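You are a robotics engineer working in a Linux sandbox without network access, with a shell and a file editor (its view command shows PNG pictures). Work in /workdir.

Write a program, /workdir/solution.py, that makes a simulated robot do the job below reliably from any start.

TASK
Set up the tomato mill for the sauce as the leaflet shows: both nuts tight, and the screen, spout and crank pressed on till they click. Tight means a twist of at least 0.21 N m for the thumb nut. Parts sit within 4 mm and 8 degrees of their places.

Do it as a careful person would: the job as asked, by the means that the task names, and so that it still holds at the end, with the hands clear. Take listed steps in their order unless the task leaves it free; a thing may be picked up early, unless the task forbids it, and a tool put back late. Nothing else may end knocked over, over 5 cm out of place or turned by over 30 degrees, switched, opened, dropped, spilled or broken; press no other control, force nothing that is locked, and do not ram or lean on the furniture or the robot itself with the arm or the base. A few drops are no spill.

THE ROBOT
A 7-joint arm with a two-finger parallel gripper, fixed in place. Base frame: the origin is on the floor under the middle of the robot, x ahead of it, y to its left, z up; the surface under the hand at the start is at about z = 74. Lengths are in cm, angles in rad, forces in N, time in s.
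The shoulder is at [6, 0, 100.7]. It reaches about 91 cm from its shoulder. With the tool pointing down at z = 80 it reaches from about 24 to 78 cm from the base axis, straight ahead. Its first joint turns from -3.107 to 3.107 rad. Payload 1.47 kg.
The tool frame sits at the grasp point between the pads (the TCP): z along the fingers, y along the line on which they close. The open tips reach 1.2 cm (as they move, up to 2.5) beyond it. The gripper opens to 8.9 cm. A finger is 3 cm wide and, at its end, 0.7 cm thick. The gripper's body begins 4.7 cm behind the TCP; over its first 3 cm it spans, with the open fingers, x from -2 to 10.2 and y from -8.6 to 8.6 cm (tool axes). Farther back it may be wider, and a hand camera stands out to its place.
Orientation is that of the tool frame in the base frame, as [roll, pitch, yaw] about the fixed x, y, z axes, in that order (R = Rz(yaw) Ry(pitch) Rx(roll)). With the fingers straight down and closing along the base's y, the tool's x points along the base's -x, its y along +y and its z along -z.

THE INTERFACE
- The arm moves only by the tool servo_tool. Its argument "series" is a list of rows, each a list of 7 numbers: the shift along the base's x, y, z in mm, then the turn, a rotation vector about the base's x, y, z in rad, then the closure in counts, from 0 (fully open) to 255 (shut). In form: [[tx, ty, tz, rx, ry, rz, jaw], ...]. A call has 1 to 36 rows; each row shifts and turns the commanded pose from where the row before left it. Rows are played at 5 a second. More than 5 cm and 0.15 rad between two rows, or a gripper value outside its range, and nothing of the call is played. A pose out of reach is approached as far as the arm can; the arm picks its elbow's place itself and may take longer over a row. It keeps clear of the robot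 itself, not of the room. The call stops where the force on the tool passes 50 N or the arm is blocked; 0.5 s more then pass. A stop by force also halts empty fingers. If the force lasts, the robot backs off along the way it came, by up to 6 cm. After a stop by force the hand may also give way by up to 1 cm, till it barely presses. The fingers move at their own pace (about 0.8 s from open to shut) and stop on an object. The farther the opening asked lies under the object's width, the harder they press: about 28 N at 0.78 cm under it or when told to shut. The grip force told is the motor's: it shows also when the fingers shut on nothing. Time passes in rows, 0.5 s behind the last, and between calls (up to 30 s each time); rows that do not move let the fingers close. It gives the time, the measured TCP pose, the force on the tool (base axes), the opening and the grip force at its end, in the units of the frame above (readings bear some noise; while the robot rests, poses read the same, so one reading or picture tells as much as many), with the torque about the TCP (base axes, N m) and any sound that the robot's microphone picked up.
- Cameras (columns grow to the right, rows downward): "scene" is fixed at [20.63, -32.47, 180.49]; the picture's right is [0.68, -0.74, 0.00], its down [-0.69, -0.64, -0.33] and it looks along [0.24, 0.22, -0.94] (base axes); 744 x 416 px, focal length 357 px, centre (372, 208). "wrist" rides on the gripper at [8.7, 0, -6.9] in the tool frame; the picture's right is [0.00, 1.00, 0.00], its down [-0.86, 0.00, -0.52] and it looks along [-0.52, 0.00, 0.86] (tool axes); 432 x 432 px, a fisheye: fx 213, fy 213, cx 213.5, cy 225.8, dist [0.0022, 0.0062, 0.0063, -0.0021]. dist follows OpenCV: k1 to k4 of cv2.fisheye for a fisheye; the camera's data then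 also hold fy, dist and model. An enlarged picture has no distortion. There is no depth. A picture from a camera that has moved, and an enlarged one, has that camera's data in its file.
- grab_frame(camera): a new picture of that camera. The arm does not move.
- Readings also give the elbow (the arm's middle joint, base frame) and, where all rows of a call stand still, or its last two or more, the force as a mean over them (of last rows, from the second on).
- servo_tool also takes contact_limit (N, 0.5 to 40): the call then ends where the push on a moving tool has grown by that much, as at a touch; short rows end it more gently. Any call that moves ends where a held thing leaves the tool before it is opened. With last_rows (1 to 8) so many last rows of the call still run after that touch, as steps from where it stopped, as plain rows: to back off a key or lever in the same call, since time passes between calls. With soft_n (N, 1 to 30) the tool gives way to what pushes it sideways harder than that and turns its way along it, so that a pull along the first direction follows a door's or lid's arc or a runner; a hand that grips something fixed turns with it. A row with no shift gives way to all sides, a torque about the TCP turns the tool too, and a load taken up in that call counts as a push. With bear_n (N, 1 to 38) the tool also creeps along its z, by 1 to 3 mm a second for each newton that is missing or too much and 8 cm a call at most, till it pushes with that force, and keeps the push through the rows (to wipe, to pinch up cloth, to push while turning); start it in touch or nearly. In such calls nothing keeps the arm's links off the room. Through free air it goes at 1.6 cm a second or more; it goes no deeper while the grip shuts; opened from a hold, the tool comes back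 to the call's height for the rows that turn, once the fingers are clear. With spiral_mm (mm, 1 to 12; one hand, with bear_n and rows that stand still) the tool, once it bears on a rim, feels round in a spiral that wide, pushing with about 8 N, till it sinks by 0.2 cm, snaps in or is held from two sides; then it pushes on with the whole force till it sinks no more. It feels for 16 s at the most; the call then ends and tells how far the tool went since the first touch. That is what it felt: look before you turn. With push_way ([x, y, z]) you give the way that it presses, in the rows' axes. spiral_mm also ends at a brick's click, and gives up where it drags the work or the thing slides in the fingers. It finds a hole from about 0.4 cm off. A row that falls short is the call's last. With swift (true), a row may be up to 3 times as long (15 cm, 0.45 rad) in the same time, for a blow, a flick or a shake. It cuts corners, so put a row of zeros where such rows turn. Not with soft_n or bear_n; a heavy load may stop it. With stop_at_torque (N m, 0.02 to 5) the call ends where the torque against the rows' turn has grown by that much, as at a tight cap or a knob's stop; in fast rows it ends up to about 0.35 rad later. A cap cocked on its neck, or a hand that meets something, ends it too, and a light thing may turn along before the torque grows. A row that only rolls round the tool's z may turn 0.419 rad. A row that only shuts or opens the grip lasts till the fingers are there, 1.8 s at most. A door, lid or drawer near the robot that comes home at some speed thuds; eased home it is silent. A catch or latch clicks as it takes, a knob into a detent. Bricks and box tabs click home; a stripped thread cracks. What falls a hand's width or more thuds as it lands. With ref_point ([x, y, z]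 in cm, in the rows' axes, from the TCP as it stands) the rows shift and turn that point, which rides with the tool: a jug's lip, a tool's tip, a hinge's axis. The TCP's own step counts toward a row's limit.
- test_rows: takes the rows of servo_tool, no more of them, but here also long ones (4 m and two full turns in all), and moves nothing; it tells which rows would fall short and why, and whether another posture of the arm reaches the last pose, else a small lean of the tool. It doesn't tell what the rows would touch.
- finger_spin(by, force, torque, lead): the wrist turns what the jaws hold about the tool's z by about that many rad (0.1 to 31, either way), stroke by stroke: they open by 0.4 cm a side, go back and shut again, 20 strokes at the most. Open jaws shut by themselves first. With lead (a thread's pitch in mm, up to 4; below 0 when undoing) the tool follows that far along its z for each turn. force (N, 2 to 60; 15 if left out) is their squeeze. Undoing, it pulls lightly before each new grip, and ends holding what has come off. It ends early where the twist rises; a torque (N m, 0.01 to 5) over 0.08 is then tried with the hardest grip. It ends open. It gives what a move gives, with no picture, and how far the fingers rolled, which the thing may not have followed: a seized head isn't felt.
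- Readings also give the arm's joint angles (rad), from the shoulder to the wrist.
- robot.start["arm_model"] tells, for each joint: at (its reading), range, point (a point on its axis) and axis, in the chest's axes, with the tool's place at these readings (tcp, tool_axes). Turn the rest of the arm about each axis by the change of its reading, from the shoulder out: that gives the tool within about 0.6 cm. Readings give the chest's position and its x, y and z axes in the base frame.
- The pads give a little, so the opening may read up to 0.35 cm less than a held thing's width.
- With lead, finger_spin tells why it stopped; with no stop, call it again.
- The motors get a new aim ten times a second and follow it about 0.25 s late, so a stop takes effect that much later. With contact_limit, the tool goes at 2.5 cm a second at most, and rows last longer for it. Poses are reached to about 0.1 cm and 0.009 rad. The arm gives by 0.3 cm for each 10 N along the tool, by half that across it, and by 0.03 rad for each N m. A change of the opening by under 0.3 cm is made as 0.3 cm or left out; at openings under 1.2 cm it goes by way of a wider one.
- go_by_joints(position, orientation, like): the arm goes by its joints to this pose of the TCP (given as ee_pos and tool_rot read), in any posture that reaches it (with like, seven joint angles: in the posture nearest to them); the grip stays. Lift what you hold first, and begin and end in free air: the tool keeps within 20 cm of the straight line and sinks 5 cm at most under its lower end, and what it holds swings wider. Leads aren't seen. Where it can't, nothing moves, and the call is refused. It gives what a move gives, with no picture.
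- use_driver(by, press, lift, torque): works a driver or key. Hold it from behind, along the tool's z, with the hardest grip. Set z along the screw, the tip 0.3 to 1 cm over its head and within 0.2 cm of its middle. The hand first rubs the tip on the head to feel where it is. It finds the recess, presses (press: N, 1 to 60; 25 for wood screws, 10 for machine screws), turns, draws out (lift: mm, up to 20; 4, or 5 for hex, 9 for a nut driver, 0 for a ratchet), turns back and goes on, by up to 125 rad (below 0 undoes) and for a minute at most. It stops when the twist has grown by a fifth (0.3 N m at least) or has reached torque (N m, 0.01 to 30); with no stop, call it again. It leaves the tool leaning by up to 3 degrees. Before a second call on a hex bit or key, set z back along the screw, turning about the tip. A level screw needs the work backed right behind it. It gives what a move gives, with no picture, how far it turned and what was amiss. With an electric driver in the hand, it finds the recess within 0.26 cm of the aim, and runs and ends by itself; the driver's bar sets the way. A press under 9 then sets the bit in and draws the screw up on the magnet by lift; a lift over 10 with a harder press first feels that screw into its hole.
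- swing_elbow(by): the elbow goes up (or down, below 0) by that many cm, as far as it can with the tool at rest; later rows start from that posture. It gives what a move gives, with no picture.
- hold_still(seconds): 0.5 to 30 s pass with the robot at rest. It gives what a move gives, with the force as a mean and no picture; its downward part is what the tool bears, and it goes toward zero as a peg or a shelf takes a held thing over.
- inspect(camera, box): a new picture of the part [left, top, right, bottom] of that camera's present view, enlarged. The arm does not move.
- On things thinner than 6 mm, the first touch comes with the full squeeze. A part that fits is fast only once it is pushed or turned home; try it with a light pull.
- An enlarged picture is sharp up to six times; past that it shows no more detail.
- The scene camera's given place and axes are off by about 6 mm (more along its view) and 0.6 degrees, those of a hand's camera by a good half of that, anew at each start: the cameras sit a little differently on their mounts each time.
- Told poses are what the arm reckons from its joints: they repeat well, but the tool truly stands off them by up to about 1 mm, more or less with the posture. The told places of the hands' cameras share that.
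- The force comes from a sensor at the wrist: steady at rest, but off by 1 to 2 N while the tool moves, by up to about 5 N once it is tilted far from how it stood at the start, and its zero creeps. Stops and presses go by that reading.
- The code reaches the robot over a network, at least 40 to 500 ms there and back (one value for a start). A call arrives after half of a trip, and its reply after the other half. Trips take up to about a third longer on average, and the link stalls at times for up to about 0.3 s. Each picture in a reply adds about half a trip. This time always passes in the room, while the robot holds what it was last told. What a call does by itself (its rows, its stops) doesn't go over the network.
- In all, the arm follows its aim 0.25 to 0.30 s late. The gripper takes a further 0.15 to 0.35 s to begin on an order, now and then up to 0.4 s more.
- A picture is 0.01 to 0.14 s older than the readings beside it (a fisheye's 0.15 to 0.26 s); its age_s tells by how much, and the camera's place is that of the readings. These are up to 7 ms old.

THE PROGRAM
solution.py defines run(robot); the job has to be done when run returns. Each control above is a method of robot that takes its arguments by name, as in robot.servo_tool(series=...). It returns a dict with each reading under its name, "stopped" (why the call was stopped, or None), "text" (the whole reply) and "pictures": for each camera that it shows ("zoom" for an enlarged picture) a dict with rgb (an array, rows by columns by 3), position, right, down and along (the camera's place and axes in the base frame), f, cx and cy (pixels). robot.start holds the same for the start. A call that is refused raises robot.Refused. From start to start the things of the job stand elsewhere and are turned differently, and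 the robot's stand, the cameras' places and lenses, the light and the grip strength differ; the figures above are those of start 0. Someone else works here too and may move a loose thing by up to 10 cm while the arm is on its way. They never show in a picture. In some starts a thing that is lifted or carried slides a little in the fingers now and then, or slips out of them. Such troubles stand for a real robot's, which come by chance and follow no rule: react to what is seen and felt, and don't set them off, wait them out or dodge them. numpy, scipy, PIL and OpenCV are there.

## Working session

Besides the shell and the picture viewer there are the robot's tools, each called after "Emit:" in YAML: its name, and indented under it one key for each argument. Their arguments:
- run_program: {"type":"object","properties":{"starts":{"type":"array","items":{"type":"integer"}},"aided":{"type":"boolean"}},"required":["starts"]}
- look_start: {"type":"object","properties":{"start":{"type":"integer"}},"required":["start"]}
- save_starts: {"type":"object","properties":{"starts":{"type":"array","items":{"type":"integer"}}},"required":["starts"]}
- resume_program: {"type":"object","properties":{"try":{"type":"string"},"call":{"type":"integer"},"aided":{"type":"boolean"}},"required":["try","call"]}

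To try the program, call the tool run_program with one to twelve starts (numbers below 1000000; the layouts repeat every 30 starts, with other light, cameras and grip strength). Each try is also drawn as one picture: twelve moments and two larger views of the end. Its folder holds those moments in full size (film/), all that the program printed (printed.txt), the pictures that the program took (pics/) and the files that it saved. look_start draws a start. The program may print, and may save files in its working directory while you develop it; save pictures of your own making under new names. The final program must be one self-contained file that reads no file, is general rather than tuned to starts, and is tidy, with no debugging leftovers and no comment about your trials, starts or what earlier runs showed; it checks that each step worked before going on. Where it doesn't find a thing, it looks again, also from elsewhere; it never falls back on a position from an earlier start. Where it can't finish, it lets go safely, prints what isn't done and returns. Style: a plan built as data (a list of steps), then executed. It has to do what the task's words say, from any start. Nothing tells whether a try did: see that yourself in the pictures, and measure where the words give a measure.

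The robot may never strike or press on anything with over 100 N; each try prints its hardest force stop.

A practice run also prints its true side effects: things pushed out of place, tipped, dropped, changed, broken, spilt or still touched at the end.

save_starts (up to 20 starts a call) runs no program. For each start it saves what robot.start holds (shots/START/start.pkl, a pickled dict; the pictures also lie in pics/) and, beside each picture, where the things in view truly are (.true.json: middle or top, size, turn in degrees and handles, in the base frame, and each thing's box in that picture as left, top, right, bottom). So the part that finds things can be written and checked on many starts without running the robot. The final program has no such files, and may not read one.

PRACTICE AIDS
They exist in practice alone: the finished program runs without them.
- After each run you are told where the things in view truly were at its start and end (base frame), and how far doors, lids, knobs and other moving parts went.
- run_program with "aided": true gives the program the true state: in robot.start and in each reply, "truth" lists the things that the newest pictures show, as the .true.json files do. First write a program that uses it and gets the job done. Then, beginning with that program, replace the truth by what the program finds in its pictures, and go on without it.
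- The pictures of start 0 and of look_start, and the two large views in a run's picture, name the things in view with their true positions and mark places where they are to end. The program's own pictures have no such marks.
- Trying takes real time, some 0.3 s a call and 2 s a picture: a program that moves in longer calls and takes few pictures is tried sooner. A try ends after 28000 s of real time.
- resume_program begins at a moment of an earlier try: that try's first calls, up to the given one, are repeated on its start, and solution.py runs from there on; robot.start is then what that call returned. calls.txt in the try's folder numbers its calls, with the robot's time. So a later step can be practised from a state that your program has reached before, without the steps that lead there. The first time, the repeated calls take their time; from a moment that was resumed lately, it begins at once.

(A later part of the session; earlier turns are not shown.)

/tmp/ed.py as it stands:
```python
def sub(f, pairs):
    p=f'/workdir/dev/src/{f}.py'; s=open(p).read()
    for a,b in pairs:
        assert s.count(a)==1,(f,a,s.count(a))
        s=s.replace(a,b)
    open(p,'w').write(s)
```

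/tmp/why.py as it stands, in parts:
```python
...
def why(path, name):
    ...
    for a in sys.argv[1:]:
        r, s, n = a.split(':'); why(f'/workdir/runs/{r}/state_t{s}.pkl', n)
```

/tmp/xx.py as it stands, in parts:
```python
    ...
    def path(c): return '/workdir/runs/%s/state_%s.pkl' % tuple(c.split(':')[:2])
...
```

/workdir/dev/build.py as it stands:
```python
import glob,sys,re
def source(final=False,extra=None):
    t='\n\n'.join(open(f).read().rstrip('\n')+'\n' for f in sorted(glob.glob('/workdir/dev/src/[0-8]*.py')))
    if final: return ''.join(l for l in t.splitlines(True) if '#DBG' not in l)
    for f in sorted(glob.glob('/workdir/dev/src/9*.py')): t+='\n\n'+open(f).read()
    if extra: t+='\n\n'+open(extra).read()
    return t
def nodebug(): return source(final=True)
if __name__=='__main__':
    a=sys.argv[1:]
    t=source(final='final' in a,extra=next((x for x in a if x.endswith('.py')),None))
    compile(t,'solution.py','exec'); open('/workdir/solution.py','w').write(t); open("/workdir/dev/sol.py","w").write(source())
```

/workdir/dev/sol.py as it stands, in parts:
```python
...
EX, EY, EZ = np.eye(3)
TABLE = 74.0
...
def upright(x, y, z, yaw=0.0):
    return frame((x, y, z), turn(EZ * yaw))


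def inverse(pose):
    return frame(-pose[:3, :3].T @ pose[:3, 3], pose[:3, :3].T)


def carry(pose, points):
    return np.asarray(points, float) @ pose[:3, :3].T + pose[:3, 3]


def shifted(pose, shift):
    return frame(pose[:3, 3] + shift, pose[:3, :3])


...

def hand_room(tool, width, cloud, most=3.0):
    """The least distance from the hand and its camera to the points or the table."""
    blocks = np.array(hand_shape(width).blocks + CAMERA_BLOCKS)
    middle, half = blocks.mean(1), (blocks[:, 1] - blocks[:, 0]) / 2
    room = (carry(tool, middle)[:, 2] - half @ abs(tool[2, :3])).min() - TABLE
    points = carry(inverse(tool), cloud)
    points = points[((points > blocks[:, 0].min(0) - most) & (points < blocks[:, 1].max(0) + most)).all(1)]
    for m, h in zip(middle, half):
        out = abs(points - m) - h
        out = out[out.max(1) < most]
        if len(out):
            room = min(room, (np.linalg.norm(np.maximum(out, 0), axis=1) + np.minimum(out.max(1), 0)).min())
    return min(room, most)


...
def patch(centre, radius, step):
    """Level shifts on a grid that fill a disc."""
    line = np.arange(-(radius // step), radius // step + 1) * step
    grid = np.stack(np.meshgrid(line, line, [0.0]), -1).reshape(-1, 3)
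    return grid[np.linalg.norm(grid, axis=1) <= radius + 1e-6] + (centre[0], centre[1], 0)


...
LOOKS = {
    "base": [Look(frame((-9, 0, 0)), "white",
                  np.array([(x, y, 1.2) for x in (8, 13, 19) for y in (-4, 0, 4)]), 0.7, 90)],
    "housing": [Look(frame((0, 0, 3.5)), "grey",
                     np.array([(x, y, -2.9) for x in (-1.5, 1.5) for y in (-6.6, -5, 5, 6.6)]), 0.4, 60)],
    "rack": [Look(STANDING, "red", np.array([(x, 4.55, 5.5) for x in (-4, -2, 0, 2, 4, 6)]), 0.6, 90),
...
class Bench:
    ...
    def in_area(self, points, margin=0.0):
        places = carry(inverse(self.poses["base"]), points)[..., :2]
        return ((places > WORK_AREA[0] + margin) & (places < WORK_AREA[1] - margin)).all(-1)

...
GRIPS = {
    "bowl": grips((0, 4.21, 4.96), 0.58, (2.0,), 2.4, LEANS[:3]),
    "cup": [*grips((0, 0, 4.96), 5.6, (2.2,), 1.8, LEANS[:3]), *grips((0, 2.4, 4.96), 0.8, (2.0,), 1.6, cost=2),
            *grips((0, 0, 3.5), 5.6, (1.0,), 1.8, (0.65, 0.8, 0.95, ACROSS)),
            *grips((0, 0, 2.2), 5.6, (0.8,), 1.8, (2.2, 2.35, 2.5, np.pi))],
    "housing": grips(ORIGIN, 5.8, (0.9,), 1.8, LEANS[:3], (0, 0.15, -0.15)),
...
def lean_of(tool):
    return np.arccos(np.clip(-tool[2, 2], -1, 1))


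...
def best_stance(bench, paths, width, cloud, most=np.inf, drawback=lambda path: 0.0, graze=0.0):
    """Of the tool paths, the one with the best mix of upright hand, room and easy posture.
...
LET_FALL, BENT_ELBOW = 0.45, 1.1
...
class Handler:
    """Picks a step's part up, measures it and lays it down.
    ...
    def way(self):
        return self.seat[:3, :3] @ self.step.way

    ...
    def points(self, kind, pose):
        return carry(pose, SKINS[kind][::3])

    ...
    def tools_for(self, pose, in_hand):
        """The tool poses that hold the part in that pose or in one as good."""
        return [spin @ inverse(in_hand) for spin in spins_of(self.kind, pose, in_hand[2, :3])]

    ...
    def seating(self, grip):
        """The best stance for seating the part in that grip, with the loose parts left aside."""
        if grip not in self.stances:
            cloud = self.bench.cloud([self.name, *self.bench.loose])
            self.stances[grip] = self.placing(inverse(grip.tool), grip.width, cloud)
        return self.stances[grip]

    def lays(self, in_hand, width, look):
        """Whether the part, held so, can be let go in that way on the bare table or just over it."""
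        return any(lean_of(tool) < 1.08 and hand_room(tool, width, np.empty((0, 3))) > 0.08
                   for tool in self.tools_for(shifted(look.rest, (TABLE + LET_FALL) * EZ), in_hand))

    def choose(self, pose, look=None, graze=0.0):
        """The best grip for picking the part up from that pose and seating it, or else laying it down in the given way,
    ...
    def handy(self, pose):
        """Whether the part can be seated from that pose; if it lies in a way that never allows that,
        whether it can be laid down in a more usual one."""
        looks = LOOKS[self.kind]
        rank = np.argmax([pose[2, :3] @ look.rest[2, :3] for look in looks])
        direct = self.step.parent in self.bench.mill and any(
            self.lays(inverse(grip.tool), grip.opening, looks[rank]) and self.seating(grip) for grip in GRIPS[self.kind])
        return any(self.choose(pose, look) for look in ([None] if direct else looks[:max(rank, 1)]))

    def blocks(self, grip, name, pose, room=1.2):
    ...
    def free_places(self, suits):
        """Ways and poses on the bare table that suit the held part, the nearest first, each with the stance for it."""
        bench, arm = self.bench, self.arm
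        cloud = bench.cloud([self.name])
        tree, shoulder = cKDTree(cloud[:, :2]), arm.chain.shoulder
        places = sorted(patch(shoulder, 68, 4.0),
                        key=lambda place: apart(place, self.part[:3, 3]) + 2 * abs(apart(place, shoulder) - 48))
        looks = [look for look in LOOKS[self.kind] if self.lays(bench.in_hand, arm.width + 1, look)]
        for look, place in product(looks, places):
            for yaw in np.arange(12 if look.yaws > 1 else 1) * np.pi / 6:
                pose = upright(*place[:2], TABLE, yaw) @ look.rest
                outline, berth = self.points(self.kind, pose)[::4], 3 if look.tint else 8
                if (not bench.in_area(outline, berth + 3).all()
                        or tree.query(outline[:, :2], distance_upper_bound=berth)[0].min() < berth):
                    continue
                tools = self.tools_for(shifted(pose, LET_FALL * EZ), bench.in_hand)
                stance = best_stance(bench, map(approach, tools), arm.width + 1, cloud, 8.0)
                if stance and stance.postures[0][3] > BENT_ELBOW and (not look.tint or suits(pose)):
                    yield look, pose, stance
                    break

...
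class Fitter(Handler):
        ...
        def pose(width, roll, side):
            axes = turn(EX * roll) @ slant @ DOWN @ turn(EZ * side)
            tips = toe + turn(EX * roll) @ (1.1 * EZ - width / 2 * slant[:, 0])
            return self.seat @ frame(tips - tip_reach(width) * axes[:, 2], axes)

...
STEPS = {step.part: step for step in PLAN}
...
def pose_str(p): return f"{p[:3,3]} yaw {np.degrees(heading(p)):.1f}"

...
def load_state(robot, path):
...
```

```bash
cd /workdir/dev; cat > /tmp/e.py <<'E'
exec(open('/tmp/ed.py').read())
sub('2_models', [('''def hand_room(tool, width, cloud, most=3.0):
    """The least distance from the hand and its camera to the points or the table."""''', '''def hand_room(tool, width, cloud, most=3.0, floor=TABLE):
    """The least distance from the hand and its camera to the points or the floor under them."""'''),
('.min() - TABLE\n    points = carry(inverse(tool), cloud)', '.min() - floor\n    points = carry(inverse(tool), cloud)')])
sub('8_work', [('''        """Whether the part can be seated from that pose; if it lies in a way that never allows that,
        whether it can be laid down in a more usual one."""
        looks = LOOKS[self.kind]
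''', '''        """Whether the part can be taken from that pose, with room to spare, for seating it;
        if it lies in a way that never allows that, for laying it down in a more usual one."""
        looks, cloud = LOOKS[self.kind], self.bench.cloud([self.name])
'''),
('''        direct = self.step.parent in self.bench.mill and any(
            self.lays(inverse(grip.tool), grip.opening, looks[rank]) and self.seating(grip) for grip in GRIPS[self.kind])
        return any(self.choose(pose, look) for look in ([None] if direct else looks[:max(rank, 1)]))
''', '''        fitting = (grip for grip in GRIPS[self.kind] if self.lays(inverse(grip.tool), grip.opening, looks[rank]))
        direct = self.step.parent in self.bench.mill and any(map(self.seating, fitting))
        choices = (self.choose(pose, look) for look in ([None] if direct else looks[:max(rank, 1)]))
        return any(min(hand_room(tool, grip.opening, cloud, floor=0) for tool in stance.path) > 1.5
                   for grip, stance in filter(None, choices))
''')])
E
python3 /tmp/e.py; python3 build.py; cat > /tmp/a.py <<'E'
exec(open('/tmp/why.py').read().split("if __name__")[0])
import time
for r,s,n in (('060_start1017',1106,'crank'),('060_start1015',744,'crank'),('061_start1015',904,'crank'),('060_start1023',541,'spout'),('060_start1012',195,'far nut')):
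    b = load_state(None, f'/workdir/runs/{r}/state_t{s}.pkl'); h = Handler(b, STEPS[n]); pose=b.poses[n]; b.bumps=[]
    t=time.time(); print(r,n,pose_str(pose),pose[2,:3],h.handy(pose))
    looks=LOOKS[h.kind]
    g,st=next(filter(None,(h.choose(pose,l,z) for z in (0,.3) for l in looks)))
    b.held,b.in_hand=n,inverse(g.tool); b.arm.tool=pose@g.tool; b.arm.width=g.width
    for l,p,st in islice(h.free_places(h.handy),2): print('   ',GRIPS[h.kind].index(g), [x is l for x in looks], pose_str(p), round(time.time()-t))
E
python3 /tmp/a.py
```

```text
060_start1017 crank [13.18 52.56 75.2 ] yaw 150.0 [0.   1.   0.01] False
    27 [False, False, True] [12.48 43.65 75.2 ] yaw -60.0 2
    27 [False, False, True] [16.48 43.65 75.2 ] yaw -60.0 6
060_start1015 crank [ 1.55 47.16 75.2 ] yaw -120.0 [0.   1.   0.01] True
    38 [False, False, True] [ 6.5  44.99 75.2 ] yaw -90.0 2
    38 [False, False, True] [10.35 42.46 75.2 ] yaw 30.0 3
061_start1015 crank [19.55 39.66 75.17] yaw -119.7 [-0.   -1.    0.02] False
    25 [True, False, False] [14.85 52.52 75.2 ] yaw 30.0 1
    25 [True, False, False] [ 5.65 46.46 75.2 ] yaw 150.0 2
060_start1023 spout [59.94 28.01 75.68] yaw 52.9 [ 0.01 -0.    1.  ] False
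    69 [True, False, False] [47.91 19.99 75.8 ] yaw 0.0 31
    69 [True, False, False] [47.83 22.94 75.8 ] yaw 150.0 32
060_start1012 far nut [68.55 28.25 74.56] yaw 98.7 [-0.82  0.02  0.57] False
    21 [True, False, False] [46.   27.98 74.  ] yaw 0.0 17
    21 [True, False, False] [50.   27.98 74.  ] yaw 0.0 25
```

```bash
cd /workdir/dev; cat > /tmp/a.py <<'E'
exec(open('/tmp/why.py').read().split("if __name__")[0])
b = load_state(None, '/workdir/runs/060_start1015/state_t744.pkl'); n='crank'; h = Handler(b, STEPS[n]); pose=b.poses[n]
looks=LOOKS['crank']; g=GRIPS['crank'][38]
b.held,b.in_hand=n,inverse(g.tool); b.arm.tool=pose@g.tool; b.arm.width=g.width
print([h.lays(b.in_hand, g.width+1, l) for l in looks])
cloud=b.cloud([n]); tree=cKDTree(cloud[:,:2]); sh=b.arm.chain.shoulder
from collections import Counter
C=Counter()
for place in patch(sh,68,4.0):
    for yaw in np.arange(12)*np.pi/6:
        p=upright(*place[:2],TABLE,yaw)@looks[1].rest; o=h.points('crank',p)[::4]
        if not b.in_area(o,11).all(): C['area']+=1; continue
        if tree.query(o[:,:2])[0].min()<8: C['berth']+=1; continue
        tools=h.tools_for(shifted(p,LET_FALL*EZ),b.in_hand)
        st=best_stance(b,map(approach,tools),g.width+1,cloud,80.0)
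        if not st: C['nostance']+=1; continue
        C['ok']+=1; print(place[:2],round(yaw,2),round(st.cost,1),st.postures[0][3].round(2),lean_of(st.path[-1]).round(2))
print(C)
E
python3 /tmp/a.py | tail -25
```

```text
[False, True, True]
Counter({'area': 9507, 'berth': 1305})
```

```bash
cd /workdir/dev; cat > /tmp/e.py <<'E'
exec(open('/tmp/ed.py').read())
sub('8_work', [('''                pose = upright(*place[:2], TABLE, yaw) @ look.rest
                outline, berth = self.points(self.kind, pose)[::4], 3 if look.tint else 8
''', '''                pose, usual = (upright(*place[:2], TABLE, yaw) @ way.rest for way in (look, LOOKS[self.kind][0]))
                outline = np.vstack([self.points(self.kind, pose), self.points(self.kind, usual)])[::4]
                berth = 3 if look.tint else 4.5
''')])
E
python3 /tmp/e.py; python3 build.py; cat > /tmp/a.py <<'E'
exec(open('/tmp/why.py').read().split("if __name__")[0])
import time
for r,s,n in (('060_start1015',744,'crank'),('060_start1017',1106,'crank')):
    b = load_state(None, f'/workdir/runs/{r}/state_t{s}.pkl'); h = Handler(b, STEPS[n]); pose=b.poses[n]; b.bumps=[]
    t=time.time(); looks=LOOKS[h.kind]; g=GRIPS['crank'][38]
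    b.held,b.in_hand=n,inverse(g.tool); b.arm.tool=pose@g.tool; b.arm.width=g.width
    for l,p,st in islice(h.free_places(h.handy),3): print('   ',GRIPS[h.kind].index(g), [x is l for x in looks], pose_str(p), round(time.time()-t))
E
python3 /tmp/a.py
```

```text
    38 [False, True, False] [11.4  46.49 81.9 ] yaw -150.0 0
    38 [False, True, False] [10.   46.99 81.9 ] yaw 90.0 0
    38 [False, True, False] [15.5  46.59 81.9 ] yaw 60.0 0
    38 [False, True, False] [15.41 42.5  81.9 ] yaw -150.0 0
    38 [False, True, False] [11.41 45.5  81.9 ] yaw 150.0 0
    38 [False, True, False] [15.41 50.5  81.9 ] yaw -150.0 0
```

```bash
cd /workdir/dev; grep -n "4.5$" src/8_work.py; ./mkk "060_start1017:t1106:9:10 060_start1013:t573:9:10"
```

```text
248:                berth = 3 if look.tint else 4.5
060_start1017 == state t1106 at call 1106
060_start1013 == state t573 at call 573
```

Emit:
resume_program:
  try: "060_start1017"
  call: 1106
  aided: true

```text
start 1017: the program ran to its end; ended at 2874 s after 239 calls; force stops 0; side effects: none; picture: runs/065_start1017/film.png
truly, at the start (base frame, cm): mill housing middle [14.5, 58.3, 78.3], turned 7.0 degrees; mill worm middle [70.7, 32.4, 79.0], turned 23.0 degrees; spacer bush middle [5.8, 51.1, 77.0], turned -36.0 degrees; hopper middle [63.1, 9.0, 77.7], turned -26.0 degrees; tomato pusher middle [17.2, 30.1, 79.4], turned -58.0 degrees; pulp bowl middle [43.4, 18.1, 76.5], turned 120.0 degrees; skin cup middle [35.0, 29.7, 76.5], turned 76.0 degrees; thumb nut middle [24.3, 54.0, 75.0], turned -123.0 degrees; thumb nut middle [23.7, 31.9, 75.0], turned 8.0 degrees; cone screen middle [62.3, 27.4, 79.1], turned 124.0 degrees; skin spout middle [72.7, 21.4, 79.0], turned 139.0 degrees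; mill crank middle [-2.1, 54.5, 77.1], turned 66.0 degrees
truly, at the end (base frame, cm): mill housing middle [33.0, 46.4, 87.4], turned 71.0 degrees; mill worm middle [35.5, 45.0, 86.5], turned 58.0 degrees; spacer bush middle [27.9, 49.3, 86.5], turned -72.0 degrees; hopper middle [63.1, 9.0, 77.7], turned -26.0 degrees; tomato pusher middle [17.2, 30.1, 79.4], turned -58.0 degrees; pulp bowl middle [41.6, 41.6, 77.9], turned 135.0 degrees; skin cup middle [49.9, 36.8, 77.9], turned 30.0 degrees; thumb nut middle [31.1, 40.8, 84.7], turned 15.0 degrees; thumb nut middle [36.9, 50.9, 84.7], turned 78.0 degrees; cone screen middle [41.8, 41.5, 86.6], turned 61.0 degrees; skin spout middle [48.0, 37.9, 86.6], turned 60.0 degrees; mill crank middle [23.5, 51.9, 83.1], turned -98.0 degrees; crank rest middle [0.1, 53.5, 75.2], turned -24.0 degrees; leaflet middle [53.6, 70.0, 87.3], turned -30.0 degrees
crank: resumed
```

Emit:
resume_program:
  try: "060_start1013"
  call: 573
  aided: true

```text
start 1013: the program ran to its end; ended at 1692 s after 254 calls; force stops 0; side effects: none; picture: runs/066_start1013/film.png
truly, at the start (base frame, cm): mill housing middle [31.2, 62.0, 78.3], turned 7.0 degrees; mill worm middle [80.9, 28.5, 79.0], turned 22.0 degrees; spacer bush middle [18.7, 44.5, 77.0], turned -5.0 degrees; hopper middle [73.6, 3.9, 77.7], turned -27.0 degrees; tomato pusher middle [35.8, 24.9, 79.4], turned 170.0 degrees; pulp bowl middle [55.6, 12.8, 76.5], turned -110.0 degrees; skin cup middle [46.7, 23.6, 76.5], turned 161.0 degrees; thumb nut middle [37.4, 19.1, 75.0], turned 109.0 degrees; thumb nut middle [31.3, 40.1, 75.0], turned 149.0 degrees; cone screen middle [72.6, 23.6, 79.1], turned 123.0 degrees; skin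 spout middle [82.9, 17.6, 79.0], turned 138.0 degrees; mill crank middle [10.2, 43.4, 77.1], turned 97.0 degrees; crank rest middle [12.5, 43.7, 75.2], turned 7.0 degrees
truly, at the end (base frame, cm): mill housing middle [43.1, 41.4, 87.4], turned 57.0 degrees; mill worm middle [45.6, 40.0, 86.5], turned 58.0 degrees; spacer bush middle [37.9, 44.4, 86.5], turned 44.0 degrees; hopper middle [73.6, 3.9, 77.7], turned -27.0 degrees; tomato pusher middle [35.8, 24.9, 79.4], turned 170.0 degrees; pulp bowl middle [51.6, 36.6, 77.9], turned -89.0 degrees; skin cup middle [59.9, 31.7, 77.9], turned 131.0 degrees; thumb nut middle [46.9, 45.9, 84.7], turned 89.0 degrees; thumb nut middle [41.1, 35.8, 84.7], turned 51.0 degrees; cone screen middle [51.9, 36.4, 86.6], turned -124.0 degrees; skin spout middle [58.1, 32.9, 86.6], turned -120.0 degrees; mill crank middle [33.6, 46.9, 83.2], turned -63.0 degrees; crank rest middle [12.5, 43.7, 75.2], turned 7.0 degrees; leaflet middle [64.8, 63.8, 87.3], turned -33.0 degrees
crank: resumed
crank: the arm was stopped on its way: the held thing left the tool; the commanded pose is now the measured one
```

```bash
cd /workdir/dev; python3 build.py final; python3 /tmp/unused.py; wc /workdir/solution.py; cp /workdir/solution.py final_066.py; cp -r src src_066; python3 build.py; grep -c DBG /workdir/solution.py; cat sumry
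```

```text
  2101  12405 102363 /workdir/solution.py
13
#!/bin/bash
# one compact line set per run
for d in "$@"; do echo "## $d"; /workdir/dev/lg $d/log.txt | grep -E "CHECK|TWIST.*True|REFUSED|TROUBLE|heard: (pop|thud|crack)|PARKED|DROPPED|REAIM|ALL DONE|spiral" | sed -E 's/CHECK ([a-z ]+) ([0-9.]{4})[0-9]* /\1 \2 /; s/TWIST \[.* ([0-9.]+)\] True/tw \1/; s/.*(#[0-9]+) .*spiral.*/\1 spiral/; s/-?0\.( |\])/0\1/g' | cut -c1-150 | tr '\n' ';'; echo; done
```

Emit:
run_program:
  starts: [120,121,122,123,124,125,126,127,128,129,130,131]

```text
start 120: the program ran to its end; ended at 1259 s after 537 calls; force stops 0; side effects: none; picture: runs/067_start120/film.png
truly, at the start (base frame, cm): mill housing middle [62.0, 32.5, 78.3], turned -45.0 degrees; mill worm middle [70.4, -31.2, 79.0], turned -20.0 degrees; spacer bush middle [38.6, 28.5, 77.0], turned -49.0 degrees; hopper middle [48.6, -42.0, 77.7], turned -75.0 degrees; tomato pusher middle [45.5, -8.2, 79.4], turned -68.0 degrees; pulp bowl middle [35.5, 4.4, 76.5], turned 66.0 degrees; skin cup middle [46.3, 21.4, 76.5], turned -98.0 degrees; thumb nut middle [43.5, -16.5, 75.0], turned -101.0 degrees; thumb nut middle [39.3, 17.8, 75.0], turned 63.0 degrees; cone screen middle [60.8, -29.2, 79.1], turned 81.0 degrees; skin spout middle [64.4, -40.6, 79.0], turned 96.0 degrees; mill crank middle [31.8, 33.7, 77.1], turned 53.0 degrees; drying rack middle [66.2, -33.0, 76.3], turned -73.0 degrees; cooking grate middle [56.0, -61.2, 75.3], turned -65.0 degrees
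truly, at the end (base frame, cm): mill housing middle [52.7, 5.9, 87.4], turned 60.0 degrees; mill worm middle [53.5, 3.1, 86.5], turned 13.0 degrees; spacer bush middle [51.1, 11.6, 86.5], turned -53.0 degrees; hopper middle [53.1, 4.8, 94.0], turned -30.0 degrees; tomato pusher middle [53.1, 4.9, 95.1], turned -52.0 degrees; pulp bowl middle [55.2, -3.6, 77.9], turned 51.0 degrees; skin cup middle [57.7, -12.9, 77.9], turned -173.0 degrees; thumb nut middle [58.5, 6.4, 84.7], turned -78.0 degrees; thumb nut middle [47.3, 3.3, 84.7], turned -129.0 degrees; cone screen middle [55.4, -3.8, 86.6], turned 17.0 degrees; skin spout middle [57.3, -10.7, 86.6], turned -165.0 degrees; mill crank middle [49.7, 16.4, 83.1], turned -12.0 degrees; crank rest middle [33.7, 32.2, 75.2], turned -37.0 degrees
The mill is set up.

start 121: the program ran to its end; ended at 1058 s after 549 calls; force stops 0; side effects: none; picture: runs/067_start121/film.png
truly, at the start (base frame, cm): mill housing middle [21.6, 65.8, 78.3], turned -26.0 degrees; mill worm middle [71.5, 35.9, 79.0], turned 30.0 degrees; spacer bush middle [3.0, 48.1, 77.0], turned -41.0 degrees; hopper middle [63.0, 10.2, 77.7], turned -14.0 degrees; tomato pusher middle [24.5, 27.0, 79.4], turned 10.0 degrees; pulp bowl middle [47.2, 20.8, 76.5], turned -31.0 degrees; skin cup middle [19.8, 47.9, 76.5], turned -6.0 degrees; thumb nut middle [17.1, 29.2, 75.0], turned 177.0 degrees; thumb nut middle [26.5, 34.2, 75.0], turned 100.0 degrees; cone screen middle [63.9, 29.9, 79.1], turned 131.0 degrees; skin spout middle [75.0, 25.3, 79.0], turned 146.0 degrees; mill crank middle [-4.5, 52.2, 77.1], turned 62.0 degrees
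truly, at the end (base frame, cm): mill housing middle [33.1, 46.5, 87.4], turned 79.0 degrees; mill worm middle [35.5, 45.1, 86.5], turned 58.0 degrees; spacer bush middle [27.9, 49.4, 86.5], turned -73.0 degrees; hopper middle [34.0, 45.9, 94.0], turned 32.0 degrees; tomato pusher middle [34.1, 46.0, 95.1], turned 9.0 degrees; pulp bowl middle [41.6, 41.6, 77.9], turned -18.0 degrees; skin cup middle [50.0, 36.8, 77.9], turned -80.0 degrees; thumb nut middle [36.9, 50.9, 84.7], turned -178.0 degrees; thumb nut middle [31.1, 40.8, 84.7], turned -36.0 degrees; cone screen middle [41.8, 41.5, 86.6], turned 61.0 degrees; skin spout middle [48.0, 37.9, 86.6], turned -120.0 degrees; mill crank middle [23.5, 51.9, 83.1], turned -95.0 degrees; crank rest middle [-2.4, 51.0, 75.2], turned -28.0 degrees
The mill is set up.

start 122: the program ran to its end; ended at 1193 s after 548 calls; force stops 0; side effects: none; picture: runs/067_start122/film.png
truly, at the start (base frame, cm): mill housing middle [51.8, 40.6, 78.3], turned -60.0 degrees; mill worm middle [71.2, -22.7, 79.0], turned -20.0 degrees; spacer bush middle [33.1, 26.2, 77.0], turned -89.0 degrees; hopper middle [47.3, -33.3, 77.7], turned -67.0 degrees; tomato pusher middle [57.6, 24.8, 79.4], turned -46.0 degrees; pulp bowl middle [42.4, -14.9, 76.5], turned -82.0 degrees; skin cup middle [38.9, 15.4, 76.5], turned -167.0 degrees; thumb nut middle [46.3, -2.7, 75.0], turned -150.0 degrees; thumb nut middle [29.6, 16.4, 75.0], turned 72.0 degrees; cone screen middle [61.6, -20.7, 79.1], turned 81.0 degrees; skin spout middle [65.2, -32.1, 79.0], turned 96.0 degrees; mill crank middle [31.1, 34.6, 77.1], turned 14.0 degrees; cooking grate middle [56.0, -54.1, 75.3], turned -65.0 degrees; drying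 rack middle [67.0, -24.5, 76.3], turned -73.0 degrees
truly, at the end (base frame, cm): mill housing middle [52.7, 13.0, 87.4], turned 15.0 degrees; mill worm middle [53.5, 10.0, 86.5], turned 12.0 degrees; spacer bush middle [51.1, 18.6, 86.5], turned -151.0 degrees; hopper middle [53.1, 11.9, 94.0], turned -22.0 degrees; tomato pusher middle [53.1, 11.9, 95.1], turned -76.0 degrees; pulp bowl middle [55.3, 3.6, 77.9], turned -52.0 degrees; skin cup middle [57.8, -5.8, 77.9], turned 118.0 degrees; thumb nut middle [47.3, 10.4, 84.7], turned 34.0 degrees; thumb nut middle [58.5, 13.4, 84.7], turned 49.0 degrees; cone screen middle [55.4, 3.2, 86.6], turned -172.0 degrees; skin spout middle [57.2, -3.6, 86.6], turned -166.0 degrees; mill crank middle [49.9, 23.4, 83.2], turned -143.0 degrees; crank rest middle [31.7, 32.3, 75.2], turned -76.0 degrees
The mill is set up.

start 123: the program ran to its end; ended at 1366 s after 566 calls; force stops 0; side effects: none; picture: runs/067_start123/film.png
truly, at the start (base frame, cm): mill housing middle [25.0, 57.2, 78.3], turned -27.0 degrees; mill worm middle [78.8, 35.3, 79.0], turned 39.0 degrees; spacer bush middle [8.2, 43.8, 77.0], turned -22.0 degrees; hopper middle [68.9, 3.3, 77.7], turned -26.0 degrees; tomato pusher middle [24.9, 34.2, 79.4], turned -83.0 degrees; pulp bowl middle [54.0, 12.7, 76.5], turned -30.0 degrees; skin cup middle [34.8, 20.5, 76.5], turned -164.0 degrees; thumb nut middle [44.4, 25.0, 75.0], turned -58.0 degrees; thumb nut middle [42.9, 14.1, 75.0], turned -51.0 degrees; cone screen middle [72.2, 28.0, 79.1], turned 140.0 degrees; skin spout middle [83.9, 25.4, 79.0], turned 156.0 degrees; mill crank middle [-0.3, 45.2, 77.1], turned 81.0 degrees
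truly, at the end (base frame, cm): mill housing middle [38.1, 41.4, 87.4], turned 55.0 degrees; mill worm middle [40.6, 39.9, 86.5], turned 58.0 degrees; spacer bush middle [33.0, 44.3, 86.5], turned 34.0 degrees; hopper middle [39.1, 40.9, 94.0], turned 18.0 degrees; tomato pusher middle [39.1, 40.9, 95.1], turned 7.0 degrees; pulp bowl middle [46.6, 36.5, 77.9], turned -13.0 degrees; skin cup middle [55.0, 31.7, 77.9], turned 166.0 degrees; thumb nut middle [36.1, 35.8, 84.7], turned 151.0 degrees; thumb nut middle [41.9, 45.9, 84.7], turned -33.0 degrees; cone screen middle [46.9, 36.4, 86.6], turned 60.0 degrees; skin spout middle [53.0, 32.9, 86.6], turned -120.0 degrees; mill crank middle [28.7, 46.8, 83.1], turned -64.0 degrees; crank rest middle [2.1, 44.8, 75.2], turned -9.0 degrees
The mill is set up.

start 124: the program ran to its end; ended at 1667 s after 707 calls; force stops 0; side effects: none; picture: runs/067_start124/film.png
truly, at the start (base frame, cm): mill housing middle [19.5, 65.8, 78.3], turned -56.0 degrees; mill worm middle [71.2, 42.2, 79.0], turned 32.0 degrees; spacer bush middle [6.5, 51.9, 77.0], turned -23.0 degrees; hopper middle [64.0, 14.7, 77.7], turned -30.0 degrees; tomato pusher middle [25.1, 40.9, 79.4], turned -163.0 degrees; pulp bowl middle [48.3, 24.1, 76.5], turned -32.0 degrees; skin cup middle [35.3, 32.0, 76.5], turned 66.0 degrees; thumb nut middle [17.1, 44.9, 75.0], turned -100.0 degrees; thumb nut middle [26.3, 50.5, 75.0], turned 48.0 degrees; cone screen middle [63.8, 35.9, 79.1], turned 133.0 degrees; skin spout middle [75.0, 31.7, 79.0], turned 148.0 degrees; mill crank middle [-1.9, 53.5, 77.1], turned 79.0 degrees
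truly, at the end (base frame, cm): mill housing middle [33.1, 51.4, 87.4], turned 48.0 degrees; mill worm middle [35.7, 49.9, 86.5], turned 58.0 degrees; spacer bush middle [28.0, 54.2, 86.5], turned -89.0 degrees; hopper middle [34.1, 50.8, 94.0], turned 1.0 degrees; tomato pusher middle [34.1, 50.9, 95.1], turned -177.0 degrees; pulp bowl middle [41.6, 46.6, 77.9], turned -17.0 degrees; skin cup middle [49.9, 41.7, 77.9], turned 21.0 degrees; thumb nut middle [36.9, 55.9, 84.7], turned -122.0 degrees; thumb nut middle [31.1, 45.8, 84.7], turned -113.0 degrees; cone screen middle [41.9, 46.4, 86.6], turned 61.0 degrees; skin spout middle [48.1, 42.9, 86.6], turned -120.0 degrees; mill crank middle [23.7, 56.7, 83.1], turned -98.0 degrees; crank rest middle [0.4, 53.0, 75.2], turned -11.0 degrees; leaflet middle [53.9, 73.5, 87.3], turned -37.0 degrees
near nut: the arm was stopped on its way: the held thing left the tool; the commanded pose is now the measured one
The mill is set up.

start 125: the program ran to its end; ended at 1807 s after 867 calls; force stops 0; side effects: none; picture: runs/067_start125/film.png
truly, at the start (base frame, cm): mill housing middle [47.0, 26.6, 78.3], turned -46.0 degrees; mill worm middle [70.0, -30.1, 79.0], turned -22.0 degrees; spacer bush middle [29.8, 25.2, 77.0], turned -104.0 degrees; hopper middle [48.6, -42.0, 77.7], turned -75.0 degrees; tomato pusher middle [60.3, 24.0, 79.4], turned -61.0 degrees; pulp bowl middle [43.3, -17.6, 76.5], turned 30.0 degrees; skin cup middle [39.0, -0.2, 76.5], turned -134.0 degrees; thumb nut middle [57.6, 16.8, 75.0], turned 166.0 degrees; thumb nut middle [42.3, 14.6, 75.0], turned -158.0 degrees; cone screen middle [60.5, -27.8, 79.1], turned 79.0 degrees; skin spout middle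 [63.8, -39.3, 79.0], turned 94.0 degrees; mill crank middle [30.1, 33.8, 77.1], turned -1.0 degrees
truly, at the end (base frame, cm): mill housing middle [52.7, 5.9, 87.4], turned 19.0 degrees; mill worm middle [53.4, 3.2, 86.5], turned 13.0 degrees; hopper middle [52.9, 4.9, 94.0], turned -28.0 degrees; pulp bowl middle [55.3, -3.5, 77.9], turned 47.0 degrees; skin cup middle [57.8, -12.8, 77.9], turned -179.0 degrees; thumb nut middle [47.3, 3.3, 84.7], turned -14.0 degrees; thumb nut middle [58.5, 6.4, 84.7], turned -176.0 degrees; cone screen middle [55.3, -3.8, 86.6], turned 16.0 degrees; skin spout middle [57.2, -10.6, 86.6], turned -167.0 degrees; leaflet middle [84.5, 6.2, 87.3], turned -75.0 degrees
pusher: the arm was stopped on its way: the held thing left the tool; the commanded pose is now the measured one
pusher: no grip on the pusher is in reach
pusher: no grip on the pusher is in reach
pusher: no grip on the pusher is in reach
pusher: no grip on the pusher is in reach
pusher: no grip on the pusher is in reach
pusher: no grip on the pusher is in reach
pusher: no grip on the pusher is in reach
pusher: no grip on the pusher is in reach
pusher: no grip on the pusher is in reach
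Stopped: the pusher could not be fitted. Not done: pusher.

start 126: the program ran to its end; ended at 1302 s after 566 calls; force stops 0; side effects: none; picture: runs/067_start126/film.png
truly, at the start (base frame, cm): mill housing middle [67.9, -23.2, 78.3], turned -102.0 degrees; mill worm middle [34.0, -76.8, 79.0], turned -69.0 degrees; spacer bush middle [50.0, -21.1, 77.0], turned -106.0 degrees; hopper middle [9.3, -67.9, 77.7], turned -117.0 degrees; tomato pusher middle [48.9, -27.6, 79.4], turned -95.0 degrees; pulp bowl middle [13.7, -52.2, 76.5], turned 15.0 degrees; skin cup middle [30.3, -40.8, 76.5], turned -141.0 degrees; thumb nut middle [39.2, -11.3, 75.0], turned -173.0 degrees; thumb nut middle [34.6, -30.0, 75.0], turned -62.0 degrees; cone screen middle [29.2, -68.4, 79.1], turned 32.0 degrees; skin spout middle [23.0, -78.6, 79.0], turned 48.0 degrees; mill crank middle [50.6, -12.5, 77.1], turned -3.0 degrees
truly, at the end (base frame, cm): mill housing middle [46.4, -38.1, 87.4], turned -38.0 degrees; mill worm middle [45.0, -40.6, 86.5], turned -33.0 degrees; spacer bush middle [49.3, -33.0, 86.5], turned 176.0 degrees; hopper middle [45.9, -39.1, 94.0], turned -87.0 degrees; tomato pusher middle [46.0, -39.1, 95.1], turned -96.0 degrees; pulp bowl middle [41.6, -46.6, 77.9], turned 43.0 degrees; skin cup middle [36.9, -54.9, 77.9], turned 171.0 degrees; thumb nut middle [50.9, -41.9, 84.7], turned 150.0 degrees; thumb nut middle [40.8, -36.1, 84.7], turned -179.0 degrees; cone screen middle [41.4, -46.8, 86.6], turned -30.0 degrees; skin spout middle [37.9, -53.0, 86.6], turned 150.0 degrees; mill crank middle [51.9, -28.6, 83.1], turned 172.0 degrees; crank rest middle [50.4, -15.0, 75.2], turned -93.0 degrees
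The mill is set up.

start 127: the program ran to its end; ended at 1199 s after 549 calls; force stops 0; side effects: none; picture: runs/067_start127/film.png
truly, at the start (base frame, cm): mill housing middle [22.5, 62.9, 78.3], turned -41.0 degrees; mill worm middle [77.1, 33.7, 79.0], turned 20.0 degrees; spacer bush middle [8.2, 43.8, 77.0], turned -59.0 degrees; hopper middle [69.0, 10.7, 77.7], turned -5.0 degrees; tomato pusher middle [29.5, 24.7, 79.4], turned -67.0 degrees; pulp bowl middle [51.6, 14.3, 76.5], turned 5.0 degrees; skin cup middle [38.3, 30.4, 76.5], turned -154.0 degrees; thumb nut middle [31.2, 34.2, 75.0], turned 100.0 degrees; thumb nut middle [9.9, 66.6, 75.0], turned -140.0 degrees; cone screen middle [68.5, 29.1, 79.1], turned 121.0 degrees; skin spout middle [78.6, 22.6, 79.0], turned 136.0 degrees; mill crank middle [2.3, 50.0, 77.1], turned 44.0 degrees
truly, at the end (base frame, cm): mill housing middle [38.1, 46.4, 87.4], turned 56.0 degrees; mill worm middle [40.6, 44.9, 86.5], turned 58.0 degrees; spacer bush middle [32.9, 49.3, 86.5], turned 25.0 degrees; hopper middle [39.1, 45.8, 94.0], turned 40.0 degrees; tomato pusher middle [39.2, 45.9, 95.1], turned -52.0 degrees; pulp bowl middle [46.5, 41.6, 77.9], turned 33.0 degrees; skin cup middle [54.9, 36.8, 77.9], turned 161.0 degrees; thumb nut middle [41.9, 50.9, 84.7], turned 67.0 degrees; thumb nut middle [36.1, 40.8, 84.7], turned 9.0 degrees; cone screen middle [46.9, 41.4, 86.6], turned -120.0 degrees; skin spout middle [53.1, 37.9, 86.6], turned -120.0 degrees; mill crank middle [28.6, 51.7, 83.1], turned 33.0 degrees; crank rest middle [3.9, 48.3, 75.2], turned -46.0 degrees; leaflet middle [59.0, 69.0, 87.3], turned -29.0 degrees
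The mill is set up.

start 128: the program ran to its end; ended at 1022 s after 544 calls; force stops 0; side effects: none; picture: runs/067_start128/film.png
truly, at the start (base frame, cm): mill housing middle [24.4, 60.9, 78.3], turned 5.0 degrees; mill worm middle [75.7, 32.4, 79.0], turned 23.0 degrees; spacer bush middle [5.9, 43.6, 77.0], turned -74.0 degrees; hopper middle [69.0, 9.7, 77.7], turned -30.0 degrees; tomato pusher middle [30.2, 34.1, 79.4], turned -94.0 degrees; pulp bowl middle [53.5, 21.4, 76.5], turned -36.0 degrees; skin cup middle [39.4, 24.4, 76.5], turned -178.0 degrees; thumb nut middle [42.1, 17.6, 75.0], turned -25.0 degrees; thumb nut middle [36.6, 32.7, 75.0], turned 59.0 degrees; cone screen middle [67.3, 27.4, 79.1], turned 124.0 degrees; skin spout middle [77.7, 21.5, 79.0], turned 139.0 degrees; mill crank middle [1.8, 51.2, 77.1], turned 29.0 degrees
truly, at the end (base frame, cm): mill housing middle [38.1, 46.5, 87.4], turned 54.0 degrees; mill worm middle [40.7, 45.0, 86.5], turned 58.0 degrees; spacer bush middle [33.0, 49.3, 86.5], turned -102.0 degrees; hopper middle [39.1, 45.9, 94.0], turned 15.0 degrees; tomato pusher middle [39.1, 45.9, 95.1], turned -124.0 degrees; pulp bowl middle [46.5, 41.6, 77.9], turned -20.0 degrees; skin cup middle [54.9, 36.8, 77.9], turned 138.0 degrees; thumb nut middle [41.9, 50.9, 84.7], turned -18.0 degrees; thumb nut middle [36.1, 40.8, 84.7], turned -90.0 degrees; cone screen middle [46.9, 41.5, 86.6], turned 61.0 degrees; skin spout middle [53.1, 38.0, 86.6], turned -120.0 degrees; mill crank middle [28.6, 51.8, 83.2], turned -92.0 degrees; crank rest middle [3.0, 49.1, 75.2], turned -61.0 degrees; leaflet middle [58.4, 69.9, 87.3], turned -33.0 degrees
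The mill is set up.

start 129: the program ran to its end; ended at 1106 s after 567 calls; force stops 0; side effects: none; picture: runs/067_start129/film.png
truly, at the start (base frame, cm): mill housing middle [54.3, 37.7, 78.3], turned -61.0 degrees; mill worm middle [81.0, -20.6, 79.0], turned -2.0 degrees; spacer bush middle [36.8, 25.9, 77.0], turned -63.0 degrees; hopper middle [48.9, -32.3, 77.7], turned -65.0 degrees; tomato pusher middle [35.5, 10.6, 79.4], turned 84.0 degrees; pulp bowl middle [41.7, -17.9, 76.5], turned 120.0 degrees; skin cup middle [37.9, -6.3, 76.5], turned 164.0 degrees; thumb nut middle [41.4, 2.5, 75.0], turned 14.0 degrees; thumb nut middle [59.5, 26.1, 75.0], turned 70.0 degrees; cone screen middle [71.3, -21.7, 79.1], turned 99.0 degrees; skin spout middle [78.3, -31.5, 79.0], turned 114.0 degrees; mill crank middle [31.4, 32.6, 77.1], turned 39.0 degrees; crank rest middle [32.9, 30.7, 75.2], turned -51.0 degrees; leaflet middle [84.5, 13.3, 87.3], turned -75.0 degrees
truly, at the end (base frame, cm): mill housing middle [52.7, 13.0, 87.4], turned 14.0 degrees; mill worm middle [53.4, 10.2, 86.5], turned 13.0 degrees; spacer bush middle [51.1, 18.8, 86.5], turned -13.0 degrees; hopper middle [53.0, 11.8, 94.0], turned -20.0 degrees; tomato pusher middle [53.0, 11.9, 95.1], turned 54.0 degrees; pulp bowl middle [55.3, 3.6, 77.9], turned 154.0 degrees; skin cup middle [57.8, -5.8, 77.9], turned 134.0 degrees; thumb nut middle [58.5, 13.4, 84.7], turned 25.0 degrees; thumb nut middle [47.3, 10.4, 84.7], turned -128.0 degrees; cone screen middle [55.3, 3.2, 86.6], turned 15.0 degrees; skin spout middle [57.2, -3.7, 86.6], turned -165.0 degrees; mill crank middle [49.8, 23.5, 83.1], turned -8.0 degrees; crank rest middle [32.9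, 30.7, 75.2], turned -51.0 degrees
housing: the housing has slipped out of the fingers
The mill is set up.

start 130: the program ran to its end; ended at 1291 s after 614 calls; force stops 0; side effects: none; picture: runs/067_start130/film.png
truly, at the start (base frame, cm): mill housing middle [61.8, 32.5, 78.3], turned -58.0 degrees; mill worm middle [71.5, -30.1, 79.0], turned -21.0 degrees; spacer bush middle [39.3, 19.9, 77.0], turned -112.0 degrees; hopper middle [48.6, -42.0, 77.7], turned -75.0 degrees; tomato pusher middle [33.9, -4.7, 79.4], turned -130.0 degrees; pulp bowl middle [42.4, -25.2, 76.5], turned 138.0 degrees; skin cup middle [47.2, -15.6, 76.5], turned 135.0 degrees; thumb nut middle [39.9, -10.2, 75.0], turned 99.0 degrees; thumb nut middle [36.2, -15.2, 75.0], turned 43.0 degrees; cone screen middle [62.0, -28.0, 79.1], turned 80.0 degrees; skin spout middle [65.4, -39.4, 79.0], turned 95.0 degrees; mill crank middle [40.7, 28.4, 77.1], turned -9.0 degrees; crank rest middle [40.3, 26.0, 75.2], turned -99.0 degrees
truly, at the end (base frame, cm): mill housing middle [52.7, 5.9, 87.4], turned 22.0 degrees; mill worm middle [53.5, 3.2, 86.5], turned -162.0 degrees; spacer bush middle [51.1, 11.6, 86.5], turned -29.0 degrees; hopper middle [53.1, 4.8, 94.0], turned -30.0 degrees; tomato pusher middle [53.2, 4.8, 95.1], turned -114.0 degrees; pulp bowl middle [55.2, -3.5, 77.9], turned 166.0 degrees; skin cup middle [57.8, -12.8, 77.9], turned 106.0 degrees; thumb nut middle [47.3, 3.3, 84.7], turned -86.0 degrees; thumb nut middle [58.5, 6.4, 84.7], turned 66.0 degrees; cone screen middle [55.4, -3.8, 86.6], turned 16.0 degrees; skin spout middle [57.3, -10.7, 86.6], turned -165.0 degrees; mill crank middle [49.9, 16.5, 83.1], turned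 -147.0 degrees; crank rest middle [40.3, 26.0, 75.2], turned -100.0 degrees; leaflet middle [82.7, 6.9, 87.3], turned -83.0 degrees
near nut: the near nut is not between the fingers
The mill is set up.

start 131: the program ran to its end; ended at 1517 s after 682 calls; force stops 0; side effects: none; picture: runs/067_start131/film.png
truly, at the start (base frame, cm): mill housing middle [18.7, 62.0, 78.3], turned -19.0 degrees; mill worm middle [75.7, 32.4, 79.0], turned 23.0 degrees; spacer bush middle [19.3, 44.7, 77.0], turned -25.0 degrees; hopper middle [68.4, 9.8, 77.7], turned -23.0 degrees; tomato pusher middle [38.9, 28.2, 79.4], turned -145.0 degrees; pulp bowl middle [51.8, 18.8, 76.5], turned -20.0 degrees; skin cup middle [28.9, 35.6, 76.5], turned -179.0 degrees; thumb nut middle [49.3, 29.3, 75.0], turned -141.0 degrees; thumb nut middle [31.2, 60.3, 75.0], turned -12.0 degrees; cone screen middle [67.3, 27.4, 79.1], turned 124.0 degrees; skin spout middle [77.7, 21.4, 79.0], turned 139.0 degrees; mill crank middle [10.9, 46.6, 77.1], turned 78.0 degrees; crank rest middle [13.2, 46.0, 75.2], turned -12.0 degrees
truly, at the end (base frame, cm): mill housing middle [38.1, 46.5, 87.4], turned 144.0 degrees; mill worm middle [40.6, 45.1, 86.5], turned 58.0 degrees; spacer bush middle [32.9, 49.4, 86.5], turned 47.0 degrees; hopper middle [39.0, 45.9, 94.0], turned 23.0 degrees; tomato pusher middle [39.1, 45.9, 95.1], turned -130.0 degrees; pulp bowl middle [46.6, 41.6, 77.9], turned 10.0 degrees; skin cup middle [55.0, 36.8, 77.9], turned 122.0 degrees; thumb nut middle [41.9, 50.9, 84.7], turned -149.0 degrees; thumb nut middle [36.1, 40.8, 84.7], turned 171.0 degrees; cone screen middle [46.9, 41.5, 86.6], turned 62.0 degrees; skin spout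 middle [53.1, 38.0, 86.6], turned -119.0 degrees; mill crank middle [28.5, 51.8, 83.2], turned 35.0 degrees; crank rest middle [13.2, 46.0, 75.2], turned -12.0 degrees; leaflet middle [58.6, 69.6, 87.3], turned -30.0 degrees
crank: the crank has slipped out of the fingers
crank: the crank is not where it was
The mill is set up.
```

```bash
cd /workdir/dev; L=../runs/067_start125/log.txt; n=$(grep -n -m1 "^TROUBLE" $L | cut -d: -f1); sed -n "$((n-9)),$((n+1))p" $L | sed 's/ T \[[^]]*\]//; s/the commanded pose.*//' | cut -c1-190; sed -n "$n,\$p" $L | grep -E "fit|state|RUMM" | head -14 | cut -c1-150; ls ../runs/067_start125/trouble*
```

```text
 fit104 pusher share 0.47 [60.29 23.77 73.96] yaw 0.1 moved [-0.08 -0.04 -0.02] [-0.12  0.23  0.01]  n1 first 0.47
  #498 servo t1012 r1387 [-0.02 -0.01 -0.02] {'contact_limit': 5} [60.36 23.82 89.  ] F [0.  0.2 0.2] w 8.880 0.000  
 fit105 pusher share 0.48 [60.29 23.77 73.95] yaw 0.1 moved [-0.    0.   -0.01] [ 0.03 -0.01  0.  ]  n1 first 0.48
  #500 servo t1014 r1389 [0. 0. 0.]  [60.36 23.82 89.  ] F [0.  0.1 0.3] w 4.460 0.100  mean force: [0.06, 0.12, 0.35]
  #501 servo t1016 r1390 [-0.02 -0.01 -4.51] {'contact_limit': 5} [60.34 23.81 84.48] F [-0.5  0.2  0.7] w 4.460 0.100  
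  #502 servo t1018 r1392 [0. 0. 0.]  [60.34 23.81 84.52] F [-0.7 -0.2  1.2] w 2.570 27.500  mean force: [-0.63, -0.01, 1.0]
  #503 servo t1022 r1394 [0.01 0.   6.  ] {'contact_limit': 15} [60.36 23.81 90.49] F [-0.4  0.4 -0.1] w 2.570 27.600  
  #504 go_by t1024 r1397   [ 60.34  23.85 113.62] F [ 0.   0.3 -0.2] w 2.570 27.800 [ 0.4   0.61  0.02  0.69 -0.02  1.85 -0.1 ] 
  #505 go_by t1025 r1398   [ 59.79  17.02 114.55] F [ 2.7 -5.2  0.1] w 0.000 23.000 [ 0.32  0.43 -0.01  0.95 -0.01  1.77 -0.04] heard: thud | stopped: the held thing left the tool; 
TROUBLE the arm was stopped on its way: the held thing left the tool; 
  #506 hold_ t1026 r1399  {'seconds': 0.5} [ 59.52  17.63 114.8 ] F [-0.4  0.1  0.4] w 0.000 22.800  mean force: [-0.35, 0.23, 0.28]
== state t507 at call 507
 fit106 pusher share 0.04 [58.91 21.99 74.97] yaw 0.2 moved [-1.48 -1.55  1.05] [-4.42 -2.02  0.07]  n2 first 0.02
 fit107 pusher share 0.11 [75.4  -1.57 76.43] yaw -77.2 moved [-0.1   1.06 -0.02] [-0.11  5.43  1.75]  n2 first 0.11
 fit108 pusher share 0.17 [68.17 25.39 76.17] yaw -75.1 moved [-0.56 -0.94 -0.27] [ 0.36 13.47 -3.08]  n2 first 0.17
 fit109 pusher share 0.21 [71.49 13.3  77.57] yaw 135.3 moved [-0.12  1.12  1.12] [-0.29  7.    3.59]  n2 first 0.21
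 fit110 pusher share 0.15 [57.17  4.28 78.39] yaw -162.2 moved [ 0.01 -1.66  1.95] [ 0.02 -0.74 -0.43]  n2 first 0.14
 fit111 pusher share 0.20 [54.63 18.75 71.75] yaw 0.3 moved [-1.61  0.08 -2.13] [2.56 6.97 0.19]  n2 first 0.17
== state r564 at call 564
RUMMAGE pusher [59.52 17.57 77.  ] 284 [0.3  0.3  0.32 0.43]
 fit112 pusher share 0.45 [44.91  9.11 81.01] yaw 51.6 moved [-8.45  3.19 32.08] [145.73 -40.96 -82.51]  n24 first 0.43
 fit113 pusher share 0.14 [45.17 10.38 79.59] yaw 47.6 moved [ 1.16  0.58 -1.42] [ 1.1  -6.07 -5.04]  n2 first 0.14
 fit114 pusher share 0.12 [72.85 26.76 91.74] yaw 24.8 moved [-2.27  0.93 -0.76] [11.9  -4.94 -7.02]  n2 first 0.10
== state r586 at call 586
RUMMAGE pusher [52.91  4.78 77.  ] 284 [0.34 0.35 0.35 0.37]
../runs/067_start125/trouble506.jpg
../runs/067_start125/trouble599.jpg
../runs/067_start125/trouble618.jpg
../runs/067_start125/trouble637.jpg
../runs/067_start125/trouble675.jpg
../runs/067_start125/trouble719.jpg
../runs/067_start125/trouble757.jpg
../runs/067_start125/trouble807.jpg
../runs/067_start125/trouble845.jpg
../runs/067_start125/trouble864.jpg
```

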